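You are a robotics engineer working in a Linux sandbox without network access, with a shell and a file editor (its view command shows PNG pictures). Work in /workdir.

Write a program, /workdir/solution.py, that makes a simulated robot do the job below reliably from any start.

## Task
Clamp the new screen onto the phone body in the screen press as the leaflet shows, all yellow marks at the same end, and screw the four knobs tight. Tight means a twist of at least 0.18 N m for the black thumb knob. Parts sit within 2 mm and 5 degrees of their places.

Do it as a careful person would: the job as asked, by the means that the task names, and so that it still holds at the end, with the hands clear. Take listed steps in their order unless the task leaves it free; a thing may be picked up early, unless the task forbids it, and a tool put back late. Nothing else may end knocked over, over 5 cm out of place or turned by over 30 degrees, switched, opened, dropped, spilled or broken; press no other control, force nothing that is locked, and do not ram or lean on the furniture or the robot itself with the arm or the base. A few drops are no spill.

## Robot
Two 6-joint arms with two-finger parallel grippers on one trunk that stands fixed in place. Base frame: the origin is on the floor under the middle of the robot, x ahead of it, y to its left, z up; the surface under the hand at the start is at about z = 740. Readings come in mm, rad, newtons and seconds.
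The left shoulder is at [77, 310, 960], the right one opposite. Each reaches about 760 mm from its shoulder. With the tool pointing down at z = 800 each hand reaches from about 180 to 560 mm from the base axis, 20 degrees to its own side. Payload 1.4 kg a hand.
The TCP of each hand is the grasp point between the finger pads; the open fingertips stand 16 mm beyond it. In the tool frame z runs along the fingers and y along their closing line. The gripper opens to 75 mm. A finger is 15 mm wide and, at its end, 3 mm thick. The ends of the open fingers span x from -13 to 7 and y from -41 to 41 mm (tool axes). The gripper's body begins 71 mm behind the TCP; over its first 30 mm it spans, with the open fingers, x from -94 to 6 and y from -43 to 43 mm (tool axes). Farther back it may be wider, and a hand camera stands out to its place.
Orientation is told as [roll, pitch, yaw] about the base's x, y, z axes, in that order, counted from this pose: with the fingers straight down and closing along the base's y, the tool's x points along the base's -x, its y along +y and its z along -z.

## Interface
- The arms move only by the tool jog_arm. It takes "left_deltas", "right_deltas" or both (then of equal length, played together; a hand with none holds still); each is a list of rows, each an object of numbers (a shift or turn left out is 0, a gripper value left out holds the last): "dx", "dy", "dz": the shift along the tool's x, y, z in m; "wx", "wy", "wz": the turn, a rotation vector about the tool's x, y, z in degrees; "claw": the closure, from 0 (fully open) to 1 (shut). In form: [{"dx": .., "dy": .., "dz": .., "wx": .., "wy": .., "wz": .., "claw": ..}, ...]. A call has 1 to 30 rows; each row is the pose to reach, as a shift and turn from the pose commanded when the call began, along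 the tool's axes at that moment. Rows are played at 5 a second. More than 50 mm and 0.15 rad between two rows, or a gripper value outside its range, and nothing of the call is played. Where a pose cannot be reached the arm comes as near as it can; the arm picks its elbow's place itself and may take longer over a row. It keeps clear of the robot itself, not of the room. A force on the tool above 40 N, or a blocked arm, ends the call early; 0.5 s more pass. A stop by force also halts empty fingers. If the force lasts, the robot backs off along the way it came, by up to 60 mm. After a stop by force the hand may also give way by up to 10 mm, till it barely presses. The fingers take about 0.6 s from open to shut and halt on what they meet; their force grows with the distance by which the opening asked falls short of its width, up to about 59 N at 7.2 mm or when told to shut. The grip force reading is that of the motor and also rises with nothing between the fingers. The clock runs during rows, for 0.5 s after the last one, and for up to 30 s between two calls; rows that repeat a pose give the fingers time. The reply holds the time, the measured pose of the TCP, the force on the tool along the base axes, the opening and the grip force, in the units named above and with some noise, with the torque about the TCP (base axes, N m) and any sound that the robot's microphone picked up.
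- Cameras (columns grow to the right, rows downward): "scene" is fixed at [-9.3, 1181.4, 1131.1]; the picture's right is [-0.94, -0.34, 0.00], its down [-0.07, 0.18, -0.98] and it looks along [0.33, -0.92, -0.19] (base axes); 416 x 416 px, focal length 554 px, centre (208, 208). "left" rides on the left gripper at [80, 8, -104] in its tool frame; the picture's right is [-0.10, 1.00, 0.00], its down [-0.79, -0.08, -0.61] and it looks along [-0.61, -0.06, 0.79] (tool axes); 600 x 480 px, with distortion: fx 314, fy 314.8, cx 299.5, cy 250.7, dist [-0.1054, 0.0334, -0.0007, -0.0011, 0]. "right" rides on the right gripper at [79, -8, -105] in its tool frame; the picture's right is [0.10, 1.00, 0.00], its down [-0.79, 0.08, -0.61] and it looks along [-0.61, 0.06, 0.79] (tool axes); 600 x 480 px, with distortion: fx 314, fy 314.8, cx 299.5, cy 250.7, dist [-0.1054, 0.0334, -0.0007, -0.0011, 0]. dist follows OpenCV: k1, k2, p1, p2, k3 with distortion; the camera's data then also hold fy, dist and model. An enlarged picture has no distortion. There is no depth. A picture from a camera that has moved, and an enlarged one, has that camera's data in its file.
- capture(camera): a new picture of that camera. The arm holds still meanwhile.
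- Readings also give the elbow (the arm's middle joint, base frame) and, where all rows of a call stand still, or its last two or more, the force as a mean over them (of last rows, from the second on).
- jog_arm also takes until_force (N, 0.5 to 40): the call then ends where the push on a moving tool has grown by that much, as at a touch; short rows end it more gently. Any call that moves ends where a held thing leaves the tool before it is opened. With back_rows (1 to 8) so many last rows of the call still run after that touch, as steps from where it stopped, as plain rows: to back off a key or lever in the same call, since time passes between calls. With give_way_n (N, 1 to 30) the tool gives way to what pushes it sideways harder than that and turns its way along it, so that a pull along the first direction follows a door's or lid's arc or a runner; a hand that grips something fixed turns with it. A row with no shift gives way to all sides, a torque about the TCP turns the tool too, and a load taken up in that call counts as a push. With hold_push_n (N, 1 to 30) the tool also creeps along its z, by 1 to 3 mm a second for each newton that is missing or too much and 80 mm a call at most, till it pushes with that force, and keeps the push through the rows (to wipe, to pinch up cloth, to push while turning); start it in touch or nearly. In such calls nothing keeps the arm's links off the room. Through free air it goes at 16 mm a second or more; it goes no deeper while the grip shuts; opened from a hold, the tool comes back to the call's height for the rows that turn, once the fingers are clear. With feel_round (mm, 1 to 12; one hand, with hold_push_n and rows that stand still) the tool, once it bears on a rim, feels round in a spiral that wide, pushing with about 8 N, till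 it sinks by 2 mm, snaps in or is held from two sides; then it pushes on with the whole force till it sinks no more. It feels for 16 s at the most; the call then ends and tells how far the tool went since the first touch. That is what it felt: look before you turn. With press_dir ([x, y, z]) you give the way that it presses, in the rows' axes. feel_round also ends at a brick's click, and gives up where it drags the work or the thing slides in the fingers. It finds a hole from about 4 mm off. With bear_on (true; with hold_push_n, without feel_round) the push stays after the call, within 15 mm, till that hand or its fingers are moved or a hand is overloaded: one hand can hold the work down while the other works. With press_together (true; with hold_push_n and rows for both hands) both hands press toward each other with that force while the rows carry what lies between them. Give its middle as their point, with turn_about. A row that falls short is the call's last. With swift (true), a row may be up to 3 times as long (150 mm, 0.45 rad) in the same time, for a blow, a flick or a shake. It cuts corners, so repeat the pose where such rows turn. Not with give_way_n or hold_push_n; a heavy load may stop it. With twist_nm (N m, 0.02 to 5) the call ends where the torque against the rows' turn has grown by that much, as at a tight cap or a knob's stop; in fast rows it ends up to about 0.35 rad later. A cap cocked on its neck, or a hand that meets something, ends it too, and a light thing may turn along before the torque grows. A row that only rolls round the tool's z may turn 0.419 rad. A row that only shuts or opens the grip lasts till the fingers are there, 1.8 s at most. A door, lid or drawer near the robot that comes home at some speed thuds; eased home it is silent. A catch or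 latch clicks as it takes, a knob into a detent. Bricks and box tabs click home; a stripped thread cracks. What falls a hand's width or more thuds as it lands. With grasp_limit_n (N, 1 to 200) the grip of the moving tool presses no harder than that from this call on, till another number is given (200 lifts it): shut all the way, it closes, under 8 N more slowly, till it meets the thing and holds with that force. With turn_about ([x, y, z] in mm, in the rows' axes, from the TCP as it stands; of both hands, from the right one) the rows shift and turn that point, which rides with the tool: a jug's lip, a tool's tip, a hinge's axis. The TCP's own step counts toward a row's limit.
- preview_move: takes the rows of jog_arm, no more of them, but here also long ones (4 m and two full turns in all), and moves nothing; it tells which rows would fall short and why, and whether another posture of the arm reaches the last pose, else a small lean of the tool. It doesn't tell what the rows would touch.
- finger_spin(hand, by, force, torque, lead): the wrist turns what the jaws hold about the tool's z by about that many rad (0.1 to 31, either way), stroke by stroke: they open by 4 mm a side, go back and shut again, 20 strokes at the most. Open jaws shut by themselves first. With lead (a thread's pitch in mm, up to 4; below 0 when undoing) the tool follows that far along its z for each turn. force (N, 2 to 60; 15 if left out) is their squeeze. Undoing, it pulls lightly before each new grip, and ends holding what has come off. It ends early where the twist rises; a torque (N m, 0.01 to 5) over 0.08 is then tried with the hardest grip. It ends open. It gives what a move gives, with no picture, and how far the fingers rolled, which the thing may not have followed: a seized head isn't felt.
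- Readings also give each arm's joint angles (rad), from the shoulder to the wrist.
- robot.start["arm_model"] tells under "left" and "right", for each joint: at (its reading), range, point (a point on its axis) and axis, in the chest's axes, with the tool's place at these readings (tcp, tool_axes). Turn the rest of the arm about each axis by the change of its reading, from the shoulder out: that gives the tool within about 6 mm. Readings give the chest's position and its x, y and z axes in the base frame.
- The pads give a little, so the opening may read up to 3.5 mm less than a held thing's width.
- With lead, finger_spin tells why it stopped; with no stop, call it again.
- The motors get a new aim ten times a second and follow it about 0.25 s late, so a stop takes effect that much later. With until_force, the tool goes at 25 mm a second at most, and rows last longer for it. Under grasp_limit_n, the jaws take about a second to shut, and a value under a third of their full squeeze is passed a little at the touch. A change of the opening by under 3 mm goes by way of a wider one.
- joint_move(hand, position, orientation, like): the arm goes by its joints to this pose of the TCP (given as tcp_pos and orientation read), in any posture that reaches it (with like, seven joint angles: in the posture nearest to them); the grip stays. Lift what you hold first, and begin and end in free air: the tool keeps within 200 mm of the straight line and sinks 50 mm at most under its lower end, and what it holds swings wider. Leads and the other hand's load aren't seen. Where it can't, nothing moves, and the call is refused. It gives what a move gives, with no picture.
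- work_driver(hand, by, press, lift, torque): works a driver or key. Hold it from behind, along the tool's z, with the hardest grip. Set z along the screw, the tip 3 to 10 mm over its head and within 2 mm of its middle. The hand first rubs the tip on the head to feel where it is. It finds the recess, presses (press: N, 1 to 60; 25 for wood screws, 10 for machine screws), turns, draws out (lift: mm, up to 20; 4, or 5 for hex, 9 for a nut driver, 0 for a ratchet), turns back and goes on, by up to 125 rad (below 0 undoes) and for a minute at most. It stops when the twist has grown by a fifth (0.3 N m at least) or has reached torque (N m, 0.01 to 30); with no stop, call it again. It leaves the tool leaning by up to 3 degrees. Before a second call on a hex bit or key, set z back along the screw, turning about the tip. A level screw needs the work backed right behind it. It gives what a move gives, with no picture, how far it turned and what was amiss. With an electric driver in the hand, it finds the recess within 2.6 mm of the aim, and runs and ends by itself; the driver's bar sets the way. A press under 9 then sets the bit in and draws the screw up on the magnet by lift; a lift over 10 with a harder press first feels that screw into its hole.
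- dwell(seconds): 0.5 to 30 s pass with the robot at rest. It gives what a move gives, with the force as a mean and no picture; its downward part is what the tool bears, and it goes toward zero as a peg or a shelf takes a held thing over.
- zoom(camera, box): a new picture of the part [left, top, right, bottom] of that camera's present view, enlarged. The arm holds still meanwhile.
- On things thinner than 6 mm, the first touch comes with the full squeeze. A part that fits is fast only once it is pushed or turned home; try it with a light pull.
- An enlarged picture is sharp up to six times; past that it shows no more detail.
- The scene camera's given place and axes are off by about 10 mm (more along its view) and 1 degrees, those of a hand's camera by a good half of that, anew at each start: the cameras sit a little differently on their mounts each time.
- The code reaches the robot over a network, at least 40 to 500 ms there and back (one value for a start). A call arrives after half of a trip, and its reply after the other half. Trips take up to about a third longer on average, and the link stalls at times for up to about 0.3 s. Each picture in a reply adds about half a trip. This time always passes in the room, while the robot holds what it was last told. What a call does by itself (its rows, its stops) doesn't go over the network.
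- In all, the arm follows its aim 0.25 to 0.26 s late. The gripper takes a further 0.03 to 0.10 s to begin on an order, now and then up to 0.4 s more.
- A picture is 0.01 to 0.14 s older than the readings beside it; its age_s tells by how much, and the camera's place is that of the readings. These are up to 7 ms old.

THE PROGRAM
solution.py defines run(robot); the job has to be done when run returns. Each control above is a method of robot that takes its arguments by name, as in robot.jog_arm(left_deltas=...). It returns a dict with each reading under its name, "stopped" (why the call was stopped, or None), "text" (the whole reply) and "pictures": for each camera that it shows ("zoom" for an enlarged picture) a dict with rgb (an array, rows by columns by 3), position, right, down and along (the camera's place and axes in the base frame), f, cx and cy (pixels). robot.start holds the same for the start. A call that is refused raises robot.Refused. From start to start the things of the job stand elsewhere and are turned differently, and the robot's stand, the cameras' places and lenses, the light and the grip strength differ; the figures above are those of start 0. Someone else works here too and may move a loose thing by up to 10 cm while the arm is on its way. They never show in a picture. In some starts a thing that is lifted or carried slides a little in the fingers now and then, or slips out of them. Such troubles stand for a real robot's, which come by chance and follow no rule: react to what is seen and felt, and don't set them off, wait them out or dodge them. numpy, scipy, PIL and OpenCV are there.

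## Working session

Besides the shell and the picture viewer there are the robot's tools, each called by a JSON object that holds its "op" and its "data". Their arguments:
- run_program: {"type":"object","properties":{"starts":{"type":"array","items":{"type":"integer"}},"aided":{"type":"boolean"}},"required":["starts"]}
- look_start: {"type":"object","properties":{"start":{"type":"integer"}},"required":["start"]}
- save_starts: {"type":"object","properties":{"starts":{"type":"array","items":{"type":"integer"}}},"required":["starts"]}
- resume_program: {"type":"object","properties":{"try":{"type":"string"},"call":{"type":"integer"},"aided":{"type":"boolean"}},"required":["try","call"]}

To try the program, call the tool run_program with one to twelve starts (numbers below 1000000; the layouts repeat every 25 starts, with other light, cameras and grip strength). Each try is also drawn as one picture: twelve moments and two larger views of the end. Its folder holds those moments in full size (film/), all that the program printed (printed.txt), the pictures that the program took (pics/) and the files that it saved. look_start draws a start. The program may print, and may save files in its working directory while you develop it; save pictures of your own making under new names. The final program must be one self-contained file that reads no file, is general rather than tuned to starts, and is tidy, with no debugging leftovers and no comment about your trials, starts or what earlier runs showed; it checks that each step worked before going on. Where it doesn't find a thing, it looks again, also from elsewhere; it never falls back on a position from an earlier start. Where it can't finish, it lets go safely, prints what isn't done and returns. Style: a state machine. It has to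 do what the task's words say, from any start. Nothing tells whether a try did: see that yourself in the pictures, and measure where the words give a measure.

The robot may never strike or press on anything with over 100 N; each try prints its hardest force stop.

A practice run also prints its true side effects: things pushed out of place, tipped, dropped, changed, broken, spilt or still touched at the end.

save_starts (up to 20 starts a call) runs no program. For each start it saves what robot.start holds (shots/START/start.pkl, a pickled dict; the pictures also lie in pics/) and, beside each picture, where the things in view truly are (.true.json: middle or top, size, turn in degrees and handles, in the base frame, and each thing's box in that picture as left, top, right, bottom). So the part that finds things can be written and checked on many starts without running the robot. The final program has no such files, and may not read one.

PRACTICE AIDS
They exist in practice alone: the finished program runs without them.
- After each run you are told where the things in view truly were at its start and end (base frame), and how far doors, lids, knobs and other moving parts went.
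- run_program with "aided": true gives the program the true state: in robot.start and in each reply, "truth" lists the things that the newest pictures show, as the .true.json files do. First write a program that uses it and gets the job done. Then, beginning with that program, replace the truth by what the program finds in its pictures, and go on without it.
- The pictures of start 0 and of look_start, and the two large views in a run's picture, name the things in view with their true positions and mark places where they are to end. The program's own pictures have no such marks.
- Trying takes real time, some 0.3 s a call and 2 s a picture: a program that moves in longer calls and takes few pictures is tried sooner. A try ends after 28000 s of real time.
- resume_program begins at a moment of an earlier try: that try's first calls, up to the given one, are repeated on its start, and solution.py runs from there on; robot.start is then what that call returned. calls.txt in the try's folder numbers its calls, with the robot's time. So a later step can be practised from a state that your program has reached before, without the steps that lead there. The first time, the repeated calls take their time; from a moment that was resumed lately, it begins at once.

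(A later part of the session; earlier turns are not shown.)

View /tmp/m.png

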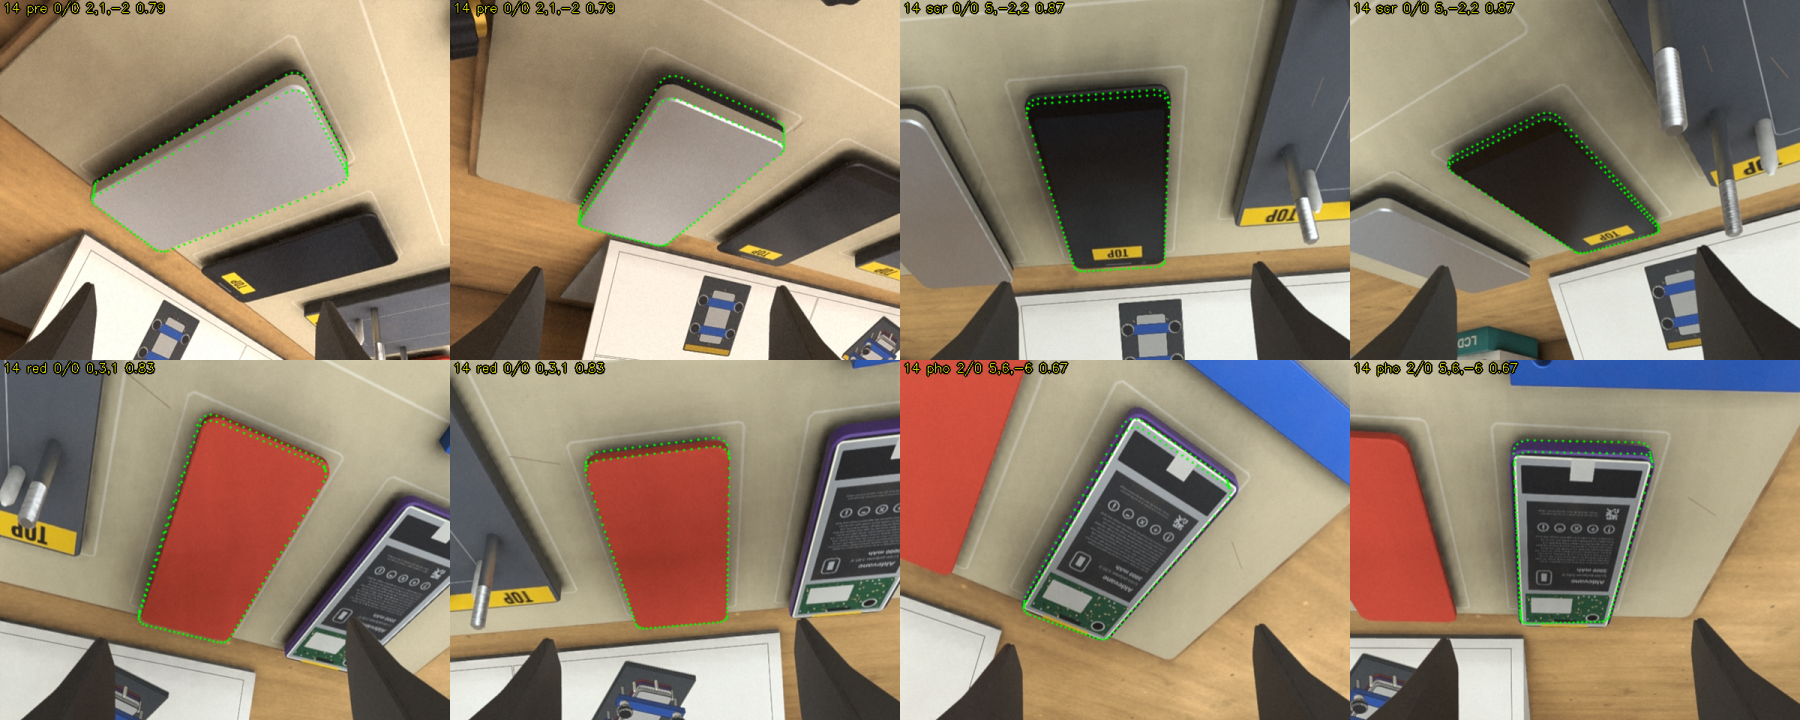

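```bash
cd /workdir && ls -la src dev exp tools runs
```

```text
dev:
total 12
drwxr-xr-x  2 agent agent 4096 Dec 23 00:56 .
drwxr-xr-x 11 agent agent 4096 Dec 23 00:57 ..
-rw-r--r--  1 agent agent 1705 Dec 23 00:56 log.py

exp:
total 44
drwxr-xr-x  2 agent agent 4096 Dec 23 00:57 .
drwxr-xr-x 11 agent agent 4096 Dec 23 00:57 ..
-rw-r--r--  1 agent agent 4233 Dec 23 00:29 base.py
-rw-r--r--  1 agent agent  870 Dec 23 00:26 e1.py
-rw-r--r--  1 agent agent 1051 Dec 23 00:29 e2.py
-rw-r--r--  1 agent agent 1825 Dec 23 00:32 e3.py
-rw-r--r--  1 agent agent  906 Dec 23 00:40 e4.py
-rw-r--r--  1 agent agent 1188 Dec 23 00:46 e5.py
-rw-r--r--  1 agent agent 3229 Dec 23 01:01 e6.py
-rw-r--r--  1 agent agent 1818 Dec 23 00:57 e6b.py

runs:
total 100
drwxr-xr-x 25 agent agent 4096 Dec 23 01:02 .
drwxr-xr-x 11 agent agent 4096 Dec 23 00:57 ..
drwxr-xr-x  3 agent agent 4096 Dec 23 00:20 002_start1
drwxr-xr-x  4 agent agent 4096 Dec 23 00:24 004_start1
drwxr-xr-x  4 agent agent 4096 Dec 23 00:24 004_start12
drwxr-xr-x  4 agent agent 4096 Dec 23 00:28 005_start0
drwxr-xr-x  4 agent agent 4096 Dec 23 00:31 006_start0
drwxr-xr-x  4 agent agent 4096 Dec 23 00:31 006_start1
drwxr-xr-x  4 agent agent 4096 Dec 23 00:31 006_start2
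drwxr-xr-x  4 agent agent 4096 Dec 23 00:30 006_start3
drwxr-xr-x  4 agent agent 4096 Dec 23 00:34 007_start1
drwxr-xr-x  4 agent agent 4096 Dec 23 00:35 007_start12
drwxr-xr-x  4 agent agent 4096 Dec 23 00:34 007_start13
drwxr-xr-x  4 agent agent 4096 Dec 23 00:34 007_start24
drwxr-xr-x  4 agent agent 4096 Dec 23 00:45 008_start12
drwxr-xr-x  4 agent agent 4096 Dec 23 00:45 008_start13
drwxr-xr-x  4 agent agent 4096 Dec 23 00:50 009_start12
drwxr-xr-x  4 agent agent 4096 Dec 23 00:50 009_start13
drwxr-xr-x  4 agent agent 4096 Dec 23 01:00 010_start14
drwxr-xr-x  4 agent agent 4096 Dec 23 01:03 011_start10
drwxr-xr-x  4 agent agent 4096 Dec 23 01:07 011_start11
drwxr-xr-x  4 agent agent 4096 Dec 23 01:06 011_start14
drwxr-xr-x  4 agent agent 4096 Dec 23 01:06 011_start2
drwxr-xr-x  4 agent agent 4096 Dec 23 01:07 011_start20
drwxr-xr-x  4 agent agent 4096 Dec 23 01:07 011_start9

src:
total 60
drwxr-xr-x  2 agent agent  4096 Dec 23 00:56 .
drwxr-xr-x 11 agent agent  4096 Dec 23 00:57 ..
-rw-r--r--  1 agent agent   778 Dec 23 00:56 00_head.py
-rw-r--r--  1 agent agent  2871 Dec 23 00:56 10_geom.py
-rw-r--r--  1 agent agent  3482 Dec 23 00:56 20_kin.py
-rw-r--r--  1 agent agent  7599 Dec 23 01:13 30_shapes.py
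-rw-r--r--  1 agent agent 17945 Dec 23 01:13 40_vision.py
-rw-r--r--  1 agent agent 10528 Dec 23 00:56 50_arm.py

tools:
total 80
drwxr-xr-x  2 agent agent 4096 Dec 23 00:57 .
drwxr-xr-x 11 agent agent 4096 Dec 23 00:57 ..
-rw-r--r--  1 agent agent  696 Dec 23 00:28 a1.py
-rw-r--r--  1 agent agent  496 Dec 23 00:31 a2.py
-rw-r--r--  1 agent agent 1017 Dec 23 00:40 a3.py
-rw-r--r--  1 agent agent 1060 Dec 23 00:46 a4.py
-rw-r--r--  1 agent agent  777 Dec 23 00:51 a5.py
-rwxr-xr-x  1 agent agent  103 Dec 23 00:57 b.sh
-rw-r--r--  1 agent agent 2050 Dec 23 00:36 g1.py
-rw-r--r--  1 agent agent 5571 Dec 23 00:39 g2.py
-rw-r--r--  1 agent agent 2163 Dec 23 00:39 g3.py
-rw-r--r--  1 agent agent 1539 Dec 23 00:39 g4.py
-rw-r--r--  1 agent agent 1025 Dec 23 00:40 g5.py
-rw-r--r--  1 agent agent 2249 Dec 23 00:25 kin.py
-rw-r--r--  1 agent agent  822 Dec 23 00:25 kin0.py
-rw-r--r--  1 agent agent  788 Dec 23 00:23 layouts.py
-rw-r--r--  1 agent agent  551 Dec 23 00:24 mont.py
-rw-r--r--  1 agent agent 1849 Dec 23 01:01 off.py
-rw-r--r--  1 agent agent 1423 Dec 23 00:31 plot.py
```

```bash
cd /workdir && cat src/00_head.py src/10_geom.py src/20_kin.py src/30_shapes.py
```

```text
"""Clamps a new screen onto a phone body in the screen press.

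The leaflet's order is: pad, phone body, screen, press plate, two bars, four collars, four knobs.
The left hand assembles; what it cannot take as it lies is first set down anew by either hand.
Things are found by colour and then measured by fitting their edges in the hand cameras' pictures.
Lengths are in mm and angles in rad; a pose is a 4 x 4 matrix in the robot's base frame.
"""
from dataclasses import dataclass, field
from enum import Enum, auto
from functools import lru_cache
from itertools import product

import cv2
import numpy as np
from scipy.ndimage import gaussian_filter1d
from scipy.optimize import least_squares
from scipy.spatial import ConvexHull
from scipy.spatial.transform import Rotation

# ---------------------------------------------------------------- geometry

DEG = np.pi / 180
EX, EY, EZ = np.eye(3)
FINGERS_DOWN = np.diag([-1.0, 1.0, -1.0])


def rot(vector):
    return cv2.Rodrigues(np.asarray(vector, float))[0]


def rot_vector(matrix):
    return Rotation.from_matrix(matrix).as_rotvec()


def pose(position=(0, 0, 0), rotation=None):
    out = np.eye(4)
    out[:3, 3] = position
    if rotation is not None:
        out[:3, :3] = rotation
    return out


def level(position, yaw=0.0):
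    return pose(position, rot(EZ * yaw))


def inverse(frame):
    return pose(-frame[:3, :3].T @ frame[:3, 3], frame[:3, :3].T)


def apply(frame, points):
    return np.asarray(points, float) @ frame[:3, :3].T + frame[:3, 3]


def moved(frame, shift=(0, 0, 0), turn=(0, 0, 0)):
    """The frame shifted, and turned about its own origin, along the base axes."""
    return pose(frame[:3, 3] + shift, rot(turn) @ frame[:3, :3])


def difference(frame, other):
    """The shift and the turn that bring `other` to `frame`."""
    return np.r_[frame[:3, 3] - other[:3, 3], rot_vector(frame[:3, :3] @ other[:3, :3].T)]


def norm(vectors):
    return np.linalg.norm(vectors, axis=-1)


def unit(vectors):
    vectors = np.asarray(vectors, float)
    return vectors / np.maximum(norm(vectors), 1e-9)[..., None]


def wrap(angle, period=2 * np.pi):
    return (angle + period / 2) % period - period / 2


def heading(vector):
    return np.arctan2(vector[1], vector[0])


def toward(yaw):
    return np.array([np.cos(yaw), np.sin(yaw), 0.0])


def tilt_of(frame):
    return np.arccos(np.clip(frame[2, 2], -1, 1))


def tool_rotation(yaw, lean):
    """Closing line level, the fingers leaning by `lean` toward the direction `yaw`."""
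    return rot(EZ * yaw) @ rot(-EY * lean) @ FINGERS_DOWN


class Solid:
    """A convex body, kept as the planes that bound it."""

    def __init__(self, planes):
        self.planes = planes

    @classmethod
    def around(cls, points):
        return cls(np.unique(ConvexHull(points).equations.round(5), axis=0))

    @classmethod
    def box(cls, xs, ys, zs):
        return cls.around(list(product(xs, ys, zs)))

    def at(self, frame):
        return Solid(self.planes @ inverse(frame))

    def distance(self, points):
        """No more than the true distance; negative inside."""
        return (points @ self.planes[:, :3].T + self.planes[:, 3]).max(-1)

    def hides(self, points, eye, margin):
        """Whether the body, grown by the margin, cuts the lines of sight to the points."""
        start = self.planes[:, :3] @ eye + self.planes[:, 3] - margin
        slope = (points - eye) @ self.planes[:, :3].T + 1e-9
        cut = -start / slope
        enters = np.where(slope < 0, cut, 0).max(-1)
        leaves = np.where(slope > 0, cut, 1).min(-1)
        return np.maximum(enters, 0) < np.minimum(leaves, 1)


# ---------------------------------------------------------------- the arm's build

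SHOULDER_X, SHOULDER_Y, SHOULDER_Z, SHOULDER_OUT = 60.0, 300.0, 960.0, 20.0
UPPER_ARM, FOREARM, WRIST_LINK = 264.0, np.array([245.0, 0.0, 60.0]), 74.0
TIP_IN_TOOL = np.array([5.0, 0.0, 16.0])          # midway between the fingertips
TIP_FROM_WRIST = TIP_IN_TOOL + [44.0, 0.0, 166.3]
LONGEST_REACH = 511.0
JOINT_LOW = np.array([-2.0, -1.2, 0.25, -1.42, -1.42, -1.96])
JOINT_HIGH = np.array([2.0, 1.95, 2.75, 1.42, 1.42, 1.96])
FULL_GAP = 75.0
WEDGE_LEAN = 18 * DEG                             # at this lean a finger's wedge points straight down


def forward(sign, joints):
    """The pose of the fingertips (tool axes) of the left (sign 1) or right (-1) arm."""
    turn = rot(EZ * joints[0])
    point = np.array([SHOULDER_X, sign * SHOULDER_Y, SHOULDER_Z]) + turn @ EX * SHOULDER_OUT
    for angle, link in ((joints[1], EZ * UPPER_ARM), (joints[2] - np.pi / 2, FOREARM), (joints[3], EX * WRIST_LINK)):
        turn = turn @ rot(EY * angle)
        point = point + turn @ link
    turn = turn @ rot(EZ * joints[4]) @ rot(EX * joints[5]) @ rot(EY * np.pi / 2)
    return pose(point + turn @ TIP_FROM_WRIST, turn)


def joints_for(sign, tip):
    """The joint angles that put the fingertips at this pose, or None if it is out of reach."""
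    wrist = apply(tip, -TIP_FROM_WRIST) - [SHOULDER_X, sign * SHOULDER_Y, SHOULDER_Z]
    swing = heading(wrist)
    out, across, fingers = toward(swing), toward(swing + np.pi / 2), tip[:3, 2]
    pitch = np.arctan2(-fingers[2], fingers @ out)
    ahead = wrist @ out - SHOULDER_OUT - WRIST_LINK * np.cos(pitch)
    up = wrist[2] + WRIST_LINK * np.sin(pitch)
    reach, fore = np.hypot(ahead, up), norm(FOREARM)
    if not 100 < reach < LONGEST_REACH:
        return None
    at_shoulder = np.arccos((UPPER_ARM ** 2 + reach ** 2 - fore ** 2) / (2 * UPPER_ARM * reach))
    at_elbow = np.arccos((UPPER_ARM ** 2 + fore ** 2 - reach ** 2) / (2 * UPPER_ARM * fore))
    shoulder = np.pi / 2 - np.arctan2(up, ahead) - at_shoulder
    elbow = np.pi - at_elbow + np.arctan2(FOREARM[2], FOREARM[0])
    unrolled = np.cross(across, np.cos(pitch) * out - np.sin(pitch) * EZ)
    roll = np.arctan2(np.cross(unrolled, tip[:3, 0]) @ fingers, unrolled @ tip[:3, 0])
    joints = np.array([swing, shoulder, elbow, pitch - shoulder - elbow + np.pi / 2, np.arcsin(fingers @ across), roll])
    return joints if np.all((joints > JOINT_LOW) & (joints < JOINT_HIGH)) else None


def jacobian(sign, joints):
    here = forward(sign, joints)
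    return np.array([difference(forward(sign, joints + 1e-5 * step), here) / 1e-5 for step in np.eye(6)]).T


@lru_cache(maxsize=None)
def hand_corners(gap):
    """The corners of both fingers, the gripper's body and the camera, from the fingertips in tool axes."""
    sections = ((0, -3, 3), (-24, -20, 7), (-74, -52, 26))      # z, far edge's x, thickness
    pieces = [[(x, side * (gap / 2 + y), z) for z, back, thick in pair for x in (back, 2) for y in (0, thick)]
              for side in (-1, 1) for pair in (sections[:2], sections[1:])]
    pieces.append([(x, y, z) for z, x, y in product((-80, -150), (-99, 4), (-58, 58))])
    pieces.append([(x, y, z) for z, x, y in product((-106, -136), (4, 90), (-22, 22))])
    return np.array(pieces, float)


@lru_cache(maxsize=None)
def hand_solids(gap):
    """What of the hand stands in its own camera's way."""
    return [Solid.around(corners) for corners in hand_corners(gap)[:5]]


# ---------------------------------------------------------------- the things' shapes

TABLE_Z, BOARD_Z, RISER_Z, PRESS_Z = 740.0, 748.0, 755.0, 760.0
BOARD_HALF = np.array([135.0, 320.0])
STUDS = np.array([(33, -47, 0), (33, 47, 0), (-33, -47, 0), (-33, 47, 0)], float)   # press frame: x to the yellow band
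PINS = np.array([(50, 33, 0), (50, -33, 0), (-50, 33, 0), (-50, -33, 0), (65.5, 0, 0), (-65.5, 0, 0)], float)
STUD_TOP, PIN_TOP, POST_RADIUS = 50.0, 24.0, 3.0

# How the colour (red, green, blue) changes on leaving a thing across its outline.
ANY, LIGHTER, DARKER = (0, 0, 0), (0.58, 0.58, 0.58), (-0.58, -0.58, -0.58)
LESS_RED, LESS_BLUE, LESS_YELLOW = (-0.7, 0.7, 0), (0.7, 0, -0.7), (-0.4, -0.4, 0.8)


def edge_rows(points, along, outward, change):
    """Edge samples, one to a row: point, direction of the edge, outward direction, change of colour."""
    return np.hstack([np.broadcast_to(np.asarray(column, float), np.shape(points))
                      for column in (points, along, outward, change)])


def straight_edge(start, end, outward, change, count):
    return edge_rows(np.linspace(start, end, count), unit(np.subtract(end, start)), outward, change)


def circle(radius, centre=(0, 0, 0), count=40):
    """An outline: points and their outward normals."""
    normals = np.array([toward(angle) for angle in np.arange(count) * 2 * np.pi / count])
    return centre + radius * normals, normals


def rounded_rectangle(length, width, radius):
    inner = np.array([length / 2 - radius, width / 2 - radius, 0])
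    corners = inner * np.array([(1, -1, 0), (1, 1, 0), (-1, 1, 0), (-1, -1, 0), (1, -1, 0)])
    points, normals = [], []
    for side, (start, end) in enumerate(zip(corners, corners[1:])):
        straight = np.linspace(start, end, int(2.5 * np.sqrt(norm(end - start))))
        points += [*straight, end, end, end]
        normals += [toward((side + part) * np.pi / 2) for part in [0] * len(straight) + [0.25, 0.5, 0.75]]
    return np.array(points) + radius * np.array(normals), np.array(normals)


class Prism:
    """A convex outline drawn out along z, with holes through it. Creases are the edges between two seen faces."""

    def __init__(self, outline, bottom, top, change, holes=(), creases=True):
        (self.points, self.normals), self.bottom, self.top = outline, bottom, top
        self.change, self.holes, self.creases = change, holes, creases
        self.solid = Solid.around(np.vstack([self.points + EZ * bottom, self.points + EZ * top]))

    def edges(self, eye):
        facing = ((eye - self.points) * self.normals).sum(1)
        rows = []
        for z, up in ((self.top, 1), (self.bottom, -1)):
            face_seen = up * (eye[2] - z) > 0
            rim = edge_rows(self.points + EZ * z, np.cross(EZ, self.normals), self.normals + up * EZ, self.change)
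            if face_seen:
                rim[facing > 0, 9:] = ANY
                rows += [edge_rows(points + EZ * z, np.cross(EZ, normals), normals, LIGHTER)
                         for points, normals in self.holes]
            rows.append(rim[face_seen | (facing > 0) if self.creases else face_seen ^ (facing > 0)])
        inset = 0.15 * (self.top - self.bottom)
        for index in np.nonzero((facing > 0) != np.roll(facing > 0, 1))[0]:
            index -= abs(facing[index - 1]) < abs(facing[index])
            foot = self.points[index]
            rows.append(straight_edge(foot + EZ * (self.bottom + inset), foot + EZ * (self.top - inset),
                                      self.normals[index], self.change, int(4 * inset)))
        return np.vstack(rows)


@dataclass(eq=False)
class Kind:
    """A sort of part. Its frame lies in the middle of its underside, x along its length."""
    name: str
    length: float
    width: float
    height: float
    prisms: list
    seat_z: float
    seats: list

    @property
    def round(self):
        return self.length == self.width

    @property
    def flat(self):
        return len(self.seats) == 1

    def solids(self, frame):
        return [prism.solid.at(frame) for prism in self.prisms]

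    def edges(self, eye):
        rows = []
        for prism in self.prisms:
            own = prism.edges(eye)
            for other in self.prisms:
                if other is not prism:
                    own = own[~other.solid.hides(own[:, :3], eye, -0.2)]
            rows.append(own)
        return np.vstack(rows)


def flat_kind(name, height, change, seat_z):
    return Kind(name, 124, 59, height, [Prism(rounded_rectangle(124, 59, 6), 0, height, change)], seat_z, [pose()])


PAD = flat_kind("red pad", 5, LESS_RED, 0)
PHONE = flat_kind("phone body", 7, ANY, 5)
SCREEN = flat_kind("screen", 3, LIGHTER, 12)
PLATE = flat_kind("press plate", 10, ANY, 15)
BAR = Kind("clamp bar", 116, 20, 10,
           [Prism(rounded_rectangle(116, 20, 1), 0, 10, LESS_BLUE, [circle(3.6, (x, 0, 0), 16) for x in (-47, 47)])],
           25, [level((x, 0, 0), np.pi / 2) for x in (33, -33)])
COLLAR = Kind("collar", 16, 16, 8, [Prism(circle(8), 0, 8, ANY, [circle(3.35, count=16)])],
              35, [pose(stud) for stud in STUDS])
KNOB = Kind("knob", 26, 26, 15, [Prism(circle(12.6, count=56), 5.3, 14.7, LIGHTER, creases=False), Prism(circle(7.5), 0, 5, LESS_YELLOW)],
            43, [pose(stud) for stud in STUDS])
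LEAFLET = (PAD, PHONE, SCREEN, PLATE, BAR, COLLAR, KNOB)


class PressShape:
    """The press base. Its frame lies in the middle of the top of its plate."""
    name, length, width, height = "press", 176, 124, 0
    bodies = [Solid.box((-88, 88), (-62, 62), (-12, 0))] + [
        Prism(circle(POST_RADIUS, foot, 8), 0, top, ANY).solid
        for feet, top in ((STUDS, STUD_TOP), (PINS, PIN_TOP)) for foot in feet]

    def solids(self, frame):
        return [body.at(frame) for body in self.bodies]

    @staticmethod
    def edges(eye):
        rows = [straight_edge((x, -56, 0), (x, 56, 0), side * EX, LESS_YELLOW, 24) for x, side in ((72.15, -1), (86.35, 1))]
        for out, along, half, count in ((EY, 80 * EX, 62, 36), (-EY, 80 * EX, 62, 36), (-EX, 54 * EY, 88, 24)):
            side_seen = eye @ out > half + 8
            middle = out * (half - 0.3) - 0.4 * EZ if side_seen else out * (half + 0.1) - 0.75 * EZ
            rows.append(straight_edge(middle - along, middle + along, out, DARKER if side_seen else LIGHTER, count))
        for (out, along, half), side, flank in product(((EY, 56 * EX, 29.5), (EX, 24 * EY, 62)), (-1, 1), (-1, 1)):
            line = out * (side * half + flank * 0.5)        # the printed outline of the phone
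            rows.append(straight_edge(line - along, line + along, flank * out, DARKER, int(norm(along) / 3)))
        for feet, low, high, change in ((STUDS, 35, 48, ANY), (PINS, 6, 17, DARKER)):
            for foot in feet:
                away = unit((foot - eye) * [1, 1, 0])
                aside = np.cross(EZ, away)
                for out in (aside, -aside):
                    flank = foot + POST_RADIUS * out
                    rows.append(straight_edge(flank + low * EZ, flank + high * EZ, out, change, 8))
                if feet is STUDS:
                    brow = foot + away * (POST_RADIUS - 0.6) + STUD_TOP * EZ
                    rows.append(straight_edge(brow - 0.4 * aside, brow + 0.4 * aside, away + EZ, ANY, 5))
        return np.vstack(rows)


PRESS = PressShape()


def ground_z(press, points):
    """The height of the table, or of the board that the press stands on, under the points."""
    on_board = np.all(abs(apply(inverse(press), points)[..., :2]) < BOARD_HALF, -1)
    return np.where(on_board, BOARD_Z, TABLE_Z)
```

```bash
cd /workdir && cat src/40_vision.py
```

```text
# ---------------------------------------------------------------- seeing

def camera_pose(picture):
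    left, _, right = np.linalg.svd(np.array([picture["right"], picture["down"], picture["along"]]).T)
    return pose(picture["position"], left @ right)


class Lens:
    def __init__(self, picture):
        self.focal = np.array([picture["f"], picture.get("fy", picture["f"])])
        self.centre = np.array([picture["cx"], picture["cy"]]) - 0.5
        self.distortion = np.array(picture.get("dist", np.zeros(5)), float)
        self.size = np.array(picture["rgb"].shape[1::-1])

    def project(self, points):
        """Pixels of points that are given in the camera's frame."""
        x, y = np.moveaxis(np.clip(points[..., :2] / np.maximum(points[..., 2:], 1), -3, 3), -1, 0)
        k1, k2, p1, p2, k3 = self.distortion
        square = x * x + y * y
        gain = 1 + square * (k1 + square * (k2 + square * k3))
        bent = np.stack([x * gain + 2 * p1 * x * y + p2 * (square + 2 * x * x),
                         y * gain + 2 * p2 * x * y + p1 * (square + 2 * y * y)], -1)
        return bent * self.focal + self.centre

    def ray(self, pixel):
        direction = np.r_[(pixel - self.centre) / self.focal, 1]
        for _ in range(8):
            direction[:2] += (pixel - self.project(direction)) / self.focal
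        return direction

    def covers(self, pixels, border):
        return np.all((pixels > border) & (pixels < self.size - 1 - border), -1)


class View:
    """A picture, the pose of its camera, and the solids that are known to block parts of it."""

    def __init__(self, picture, frame, blockers=()):
        self.lens, self.frame, self.blockers = Lens(picture), frame, list(blockers)
        self.rgb = np.asarray(picture["rgb"], np.float32)
        self.grains = {}

    @property
    def eye(self):
        return self.frame[:3, 3]

    def project(self, points):
        return self.lens.project(apply(inverse(self.frame), points))

    def scale(self, point):
        """Pixels to the millimetre at this point."""
        return self.lens.focal[0] / max(apply(inverse(self.frame), point)[2], 50)

    def on_plane(self, pixel, z):
        direction = self.frame[:3, :3] @ self.lens.ray(pixel)
        return self.eye + direction * (z - self.eye[2]) / min(direction[2], -0.05)

    def sees(self, points, margin=1.0):
        seen = self.lens.covers(self.project(points), 4)
        for solid in self.blockers:
            seen[seen] = ~solid.hides(points[seen], self.eye, margin)
        return seen

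    def sample(self, pixels):
        pixels = pixels.astype(np.float32)
        return cv2.remap(self.rgb, pixels[..., 0], pixels[..., 1], cv2.INTER_CUBIC, borderMode=cv2.BORDER_REPLICATE)

    def edges(self, shape, frame):
        """The shape's visible edge samples: points, pixels, outward normals in the picture, changes of colour."""
        rows = shape.edges(apply(inverse(frame), self.eye))
        rows = rows[self.sees(apply(frame, rows[:, :3]))]
        points = apply(frame, rows[:, :3])
        pixels = self.project(points)
        along = unit(self.project(apply(frame, rows[:, :3] + 0.1 * rows[:, 3:6])) - pixels)
        outward = self.project(apply(frame, rows[:, :3] + 0.1 * rows[:, 6:9])) - pixels
        normals = along[:, ::-1] * [-1, 1]
        normals[(normals * outward).sum(1) < 0] *= -1
        return points, pixels, normals, rows[:, 9:]

    def grain(self, shrink):
        """The direction of the edges in the shrunken picture, as the cosine and sine of twice their angle."""
        if shrink not in self.grains:
            small = cv2.resize(self.rgb, None, fx=1 / shrink, fy=1 / shrink, interpolation=cv2.INTER_AREA)
            small = np.log(cv2.GaussianBlur(small, (0, 0), 0.7) + 25)
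            dx, dy = (cv2.Scharr(small, cv2.CV_32F, *order) / 32 for order in ((1, 0), (0, 1)))
            strength = (dx * dx + dy * dy).sum(2) + 0.05 ** 2
            grain = np.dstack([(dx * dx - dy * dy).sum(2), 2 * (dx * dy).sum(2)]) / strength[..., None]
            self.grains[shrink] = cv2.GaussianBlur(grain, (0, 0), 0.7)
        return self.grains[shrink]


def slide(view, shape, frame, reach, cell):
    """Slides the shape's edges over the picture. Gives how well they match at best, and the level shift there."""
    _, pixels, normals, _ = view.edges(shape, frame)
    if len(pixels) < 15:
        return 0.0, np.zeros(3)
    middle = apply(frame, EZ * shape.height / 2)
    shrink = max(1, round(view.scale(middle) * cell))
    span = int(reach * view.scale(middle) / shrink) + 1
    grain = np.pad(view.grain(shrink), ((span, span + 2), (span, span + 2), (0, 0)))
    cosine, sine = grain[..., 0].copy(), grain[..., 1].copy()
    score = np.zeros((2 * span + 1, 2 * span + 1), np.float32)
    for (column, row), (x, y) in zip(((pixels + 0.5) / shrink).astype(int).tolist(), normals.tolist()):
        window = np.s_[row:row + 2 * span + 1, column:column + 2 * span + 1]
        score += (x * x - y * y) * cosine[window] + 2 * x * y * sine[window]
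    step = (np.array(np.unravel_index(score.argmax(), score.shape))[::-1] - span) * shrink
    return score.max() / len(pixels), view.on_plane(view.project(middle) + step, middle[2]) - middle


def find_edges(view, pixels, normals, changes, span):
    """How far along its normal each edge really lies, in pixels, and whether it was found at all."""
    steps = np.arange(-span - 6, span + 6.1, 0.5)
    lines = pixels[:, None] + steps[None, :, None] * normals[:, None]
    along = (normals[:, ::-1] * [-1, 1])[:, None]
    profile = sum(view.sample(lines + aside * along) for aside in (-1.5, -0.5, 0.5, 1.5)) / 4
    slope = 2 * gaussian_filter1d(profile, 1.6, axis=1, order=1)
    strength = np.where(changes.any(1)[:, None], (slope * changes[:, None]).sum(2), norm(slope))
    steps, before, here, after = steps[12:-12], strength[:, 11:-13], strength[:, 12:-12], strength[:, 13:-11]
    sharp = np.maximum(here - np.minimum(strength[:, 5:-19], strength[:, 19:-5]).clip(0), 0)     # a shadow's edge is soft
    peaks = (here > before) & (here >= after) & (sharp > 2.5)
    best = np.arange(len(pixels)), np.argmax(np.sqrt(sharp) * peaks * np.exp(-0.5 * (steps / span) ** 2), 1)
    bend = np.minimum(before[best] - 2 * here[best] + after[best], -1e-6)
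    return steps[best[1]] + np.clip(0.25 * (before[best] - after[best]) / bend, -0.5, 0.5), peaks[best]


@dataclass
class Fit:
    frame: np.ndarray
    share: float        # of the visible edge samples, the part that lies on an edge of the picture
    count: int

    def good(self, share=0.5):
        return self.share >= share and self.count >= 20


def refine(views, shape, prior, spread, reach, shifts=None):
    """Fits the shape's pose to the edges of the views, as the last of them has it.

    `spread` is how far the shift and the turn may stray from the prior; `shifts` are where to begin in each view.
    Earlier views have a shift of their own, for the play in the arm's joints."""
    shifts = np.zeros((len(views), 3)) if shifts is None else np.array(shifts)
    frame, shifts = moved(prior, shifts[-1]), shifts - shifts[-1]
    stiffness = 1 / np.r_[spread, np.full(3 * len(views) - 3, 1.0), np.full(3, 1e-3)] ** 2
    misses = np.zeros(0)
    for part in (1, 0.7, 0.45, 0.3, 0.15, 0):
        slopes, gaps, widths, limits, total = [], [], [], [], 0
        for index, view in enumerate(views):
            seen_at = moved(frame, shifts[index])
            points, pixels, normals, changes = view.edges(shape, seen_at)
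            if len(points) == 0:
                continue
            scale = view.scale(seen_at[:3, 3])
            span = float(np.clip(max(part * reach, 0.6) * scale, 2, 40))
            gap, found = find_edges(view, pixels, normals, changes, span)
            pull = np.stack([((view.project(points + 0.01 * axis) - pixels) * normals).sum(1) / 0.01
                             for axis in np.eye(3)], 1)
            slope = np.zeros((len(points), len(stiffness)))
            slope[:, :3] = slope[:, 6 + 3 * index:9 + 3 * index] = pull
            slope[:, 3:6] = np.cross(points - seen_at[:3, 3], pull)
            slopes.append(slope[found])
            gaps.append(gap[found])
            widths.append(np.full(found.sum(), span / 4))
            limits.append(np.full(found.sum(), max(1.0, 0.45 * scale)))
            total += len(points)
        if total == 0:
            return Fit(prior, 0.0, 0)
        slopes, gaps, widths = np.vstack(slopes), np.concatenate(gaps), np.concatenate(widths)
        strayed, step = np.r_[difference(frame, prior), shifts.ravel()], np.zeros(len(stiffness))
        for _ in range(6):
            weighted = slopes.T / (1 + ((gaps - slopes @ step) / widths) ** 2)
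            step = np.linalg.solve(weighted @ slopes + np.diag(stiffness), weighted @ gaps - stiffness * strayed)
        frame, shifts = moved(frame, step[:3], step[3:6]), shifts + step[6:].reshape(-1, 3)
        misses = abs(gaps - slopes @ step) / np.concatenate(limits)
    return Fit(frame, (misses < 1).sum() / total, int((misses < 1).sum()))


def spread_of(shift, lift, tilt, yaw):
    return np.array([shift, shift, lift, tilt * DEG, tilt * DEG, yaw * DEG])


def locate(views, shape, guesses, spread, reach, keep=3):
    """The best fit that is found within `reach` of any of the guessed poses."""
    cell = 0.6 if shape.length < 50 else 1.3
    slid = [(guess, [slide(view, shape, guess, reach, cell) for view in views]) for guess in guesses]
    slid.sort(key=lambda entry: -sum(score for score, _ in entry[1]))
    fits = []
    for guess, matches in slid[:keep]:
        shifts = np.array([shift for _, shift in matches])
        fits.append(refine(views, shape, moved(guess, shifts[-1]), spread, 3 * cell, shifts - shifts[-1]))
    return max(fits, key=lambda fit: fit.share * min(1, fit.count / 60))


class Plan:
    """A view redrawn as seen from straight above, on the level z. Rows run along x and columns along y."""
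    CELL = 2.0
    CORNER, SIZE = np.array([130.0, -520.0]), (335, 560)

    def __init__(self, view, z):
        self.z = z
        grid = np.dstack([np.moveaxis(np.indices(self.SIZE), 0, -1) * self.CELL + self.CORNER, np.full(self.SIZE, z)])
        self.rgb = np.maximum(view.sample(view.project(grid)), 0)
        self.seen = view.sees(grid.reshape(-1, 3), 3).reshape(self.SIZE)
        self.seen &= norm(grid - view.eye) < 1.8 * (view.eye[2] - z)

    def patches(self, likeness, length, width, rim, least, seen_part=0.7):
        """Where a patch of this size is like the thing and its rim is not: scores with level poses."""
        half = int((np.hypot(length, width) / 2 + rim) / self.CELL) + 1
        x, y = (np.indices((2 * half + 1, 2 * half + 1)) - half) * self.CELL
        seen = self.seen.astype(np.float32)
        layers = np.dstack([likeness.astype(np.float32) * seen, seen])
        yaws = [0.0] if length == width else np.arange(0, np.pi, 7.5 * DEG)
        scores = []
        for yaw in yaws:
            along, across = x * np.cos(yaw) + y * np.sin(yaw), y * np.cos(yaw) - x * np.sin(yaw)
            outside = (np.hypot(x, y) - width / 2 if length == width
                       else np.maximum(abs(along) - length / 2, abs(across) - width / 2))
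            inner, outer = (cv2.filter2D(layers, -1, (mask / mask.sum()).astype(np.float32), borderType=cv2.BORDER_CONSTANT)
                            for mask in (outside < 0, (outside > rim / 2) & (outside < rim)))
            scores.append(inner[..., 0] / np.maximum(inner[..., 1], seen_part)
                          - (outer[..., 0] + np.maximum(seen_part - outer[..., 1], 0)) / np.maximum(outer[..., 1], seen_part))
        best, turn = np.max(scores, 0), np.argmax(scores, 0)
        found = []
        while best.max() > least and len(found) < 12:
            row, column = np.unravel_index(best.argmax(), self.SIZE)
            place = np.r_[self.CORNER + self.CELL * np.array([row, column]), self.z]
            found.append((float(best[row, column]), level(place, yaws[turn[row, column]])))
            cv2.circle(best, (int(column), int(row)), int(max(0.4 * length, 18) / self.CELL), 0, -1)
        return found


def ramp(values, low, high):
    return np.clip((values - low) / (high - low), 0, 1)


def yellow_at(view, points):
    """How yellow the picture is where it shows these points, from 0 to 1."""
    points = points[view.sees(points)]
    if len(points) == 0:
        return 0.0
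    red, green, blue = view.sample(view.project(points)[None])[0].T + 5
    return float(np.mean(ramp(blue / green, 0.55, 0.4) * (green > 0.6 * red)))


def spot_press(view):
    """The press in a view whose camera may be some degrees off: a dark plate with posts and a yellow band."""
    plan = Plan(view, PRESS_Z)
    if not plan.seen.any():
        return None
    red, _, blue = np.moveaxis(plan.rgb, -1, 0)
    dark = ramp(red / np.median(red[plan.seen]), 0.75, 0.55) * ramp((blue + 5) / (red + 5), 0.6, 0.8)
    band = np.linspace((79, -55, 0), (79, 55, 0), 30)
    loose = spread_of(30, 30, 6, 6)
    for (_, frame), end in product(plan.patches(dark, PRESS.length, PRESS.width, 14, 0.4)[:2], (0, np.pi)):
        guesses = [moved(frame, EZ * z, EZ * (end + yaw * DEG)) for yaw in (-5, -2.5, 0, 2.5, 5) for z in (-20, 0, 20)]
        fit = refine([view], PRESS, locate([view], PRESS, guesses, loose, 30, keep=5).frame, loose, 3)
        if fit.good(0.65) and fit.count > 120 and yellow_at(view, apply(fit.frame, band)) > 0.35:
            return fit
    return None


def fingertips(views, mount):
    """Midway between the tips of the open fingers, in the camera's frame, from enlarged views of them."""
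    lens = views[0].lens
    red = cv2.GaussianBlur(np.max([view.rgb[..., 0] for view in views], 0), (0, 0), 0.8)
    dark = red < (np.median(red[:len(red) // 4]) + np.percentile(red, 4)) / 2
    count, labels, stats, _ = cv2.connectedComponentsWithStats(dark.astype(np.uint8))
    if count < 3:
        return None
    rays = []
    for label in 1 + np.argsort(stats[1:, cv2.CC_STAT_AREA])[-2:]:
        rows, columns = np.nonzero(labels == label)
        rays.append(lens.ray(np.array([columns[rows < rows.min() + 6].mean(), rows.min() - 0.5])))
    first, second = sorted(rays, key=lambda ray: ray[0])
    depths, miss = np.linalg.lstsq(np.c_[-first, second], mount[1, :3] * (FULL_GAP + 3), rcond=None)[:2]
    middle = (first * depths[0] + second * depths[1]) / 2 + 1.5 * mount[2, :3]     # the very ends don't show
    return middle if miss.sum() < 25 and norm(apply(mount, middle)) < 30 else None


def board_colour(views, press):
    """The board's colour in these views of one camera, against which other colours are judged."""
    grid = np.array(list(product(range(-120, 0, 8), [*range(-300, -90, 8), *range(90, 300, 8)], [BOARD_Z - PRESS_Z])))
    points = apply(press, grid)
    return np.median(np.vstack([view.sample(view.project(points)[None])[0][view.sees(points, 5)] for view in views]), 0)


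def flat_kind_at(view, frame, board):
    """Which of the four flat parts lies at this pose, by the colours of its top."""
    points = apply(frame, list(product(range(-54, 55, 3), range(-22, 23, 3), [0])))
    colours = view.sample(view.project(points)[None])[0][view.sees(points, 3)]
    red, green, blue = (colours / board + 0.03).T
    if len(red) < 0.9 * len(points):
        return None
    if np.median(red / green) > 1.8:
        return PAD
    if np.mean((green > 1.3 * red) & (green > 0.95 * blue)) > 0.02:
        return PHONE
    return SCREEN if np.mean((blue < 0.6 * green) & (green > 0.5)) > 0.01 and np.median(green) < 0.7 or np.median(green) < 0.4 else PLATE


def spot_parts(view, press, board):
    """What in the view may be a part: kinds, scores and rough poses."""
    plan = Plan(view, RISER_Z)
    red, green, blue = np.moveaxis(plan.rgb / board + 0.03, -1, 0)
    bluish, dark = ramp(blue / red, 1.06, 1.16), ramp(red, 0.6, 0.45)
    deep_blue = ramp(blue / red, 2.0, 2.8) * ramp(blue, 0.25, 0.45)
    bright = np.clip(60 * blue, 0, 255).astype(np.uint8)
    disc = cv2.getStructuringElement(cv2.MORPH_ELLIPSE, (17, 17))
    filled = cv2.morphologyEx(bright, cv2.MORPH_CLOSE, np.ones((5, 5), np.uint8))
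    white = ramp((filled + 1.0) / (cv2.morphologyEx(filled, cv2.MORPH_OPEN, disc) + 1.0), 1.05, 1.25)
    searches = ((PAD, np.max([bluish, dark, ramp(red / green, 1.8, 2.4)], 0), 16, 0.55),
                (BAR, deep_blue, 14, 0.5),
                (KNOB, dark * (1 - deep_blue), 14, 0.45),
                (COLLAR, white * ramp(blue / red, 0.85, 1.05) * (1 - deep_blue), 10, 0.4))
    found = []
    for like, likeness, rim, least in searches:
        for score, frame in plan.patches(likeness, like.length, like.width, rim, least):
            kind = flat_kind_at(view, frame, board) if like.flat else like
            if kind is None or apply(inverse(press), frame[:3, 3])[0] > BOARD_HALF[0] + 45:
                continue
            foot = RISER_Z if kind.flat and ground_z(press, frame[:3, 3]) > TABLE_Z else ground_z(press, frame[:3, 3])
            middle = view.on_plane(view.project(frame[:3, 3]), foot + kind.height / 2)
            found.append((kind, score, pose(middle - EZ * kind.height / 2, frame[:3, :3])))
    return found


def postures(kind, frame):
    """The ways in which a part may lie, given roughly where it is."""
    middle = apply(frame, EZ * kind.height / 2)
    if kind.round:
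        tilts = (45, 90) if kind is COLLAR else (25, 55, 85, 130)
        turns = [rot(toward(way * DEG) * tilt * DEG) for tilt in tilts for way in range(0, 360, 24)]
        turns += [np.eye(3)] + [rot(EX * np.pi)] * (kind is KNOB)
    else:
        rolls = (0,) if kind.flat else (-20, 0, 20, 90)
        turns = [rot(EZ * (heading(frame[:3, 0]) + yaw * DEG)) @ rot(EX * roll * DEG)
                 for yaw in (-6, -3, 0, 3, 6) for roll in rolls]
    return [pose(middle - turn @ EZ * kind.height / 2, turn) for turn in turns]
```

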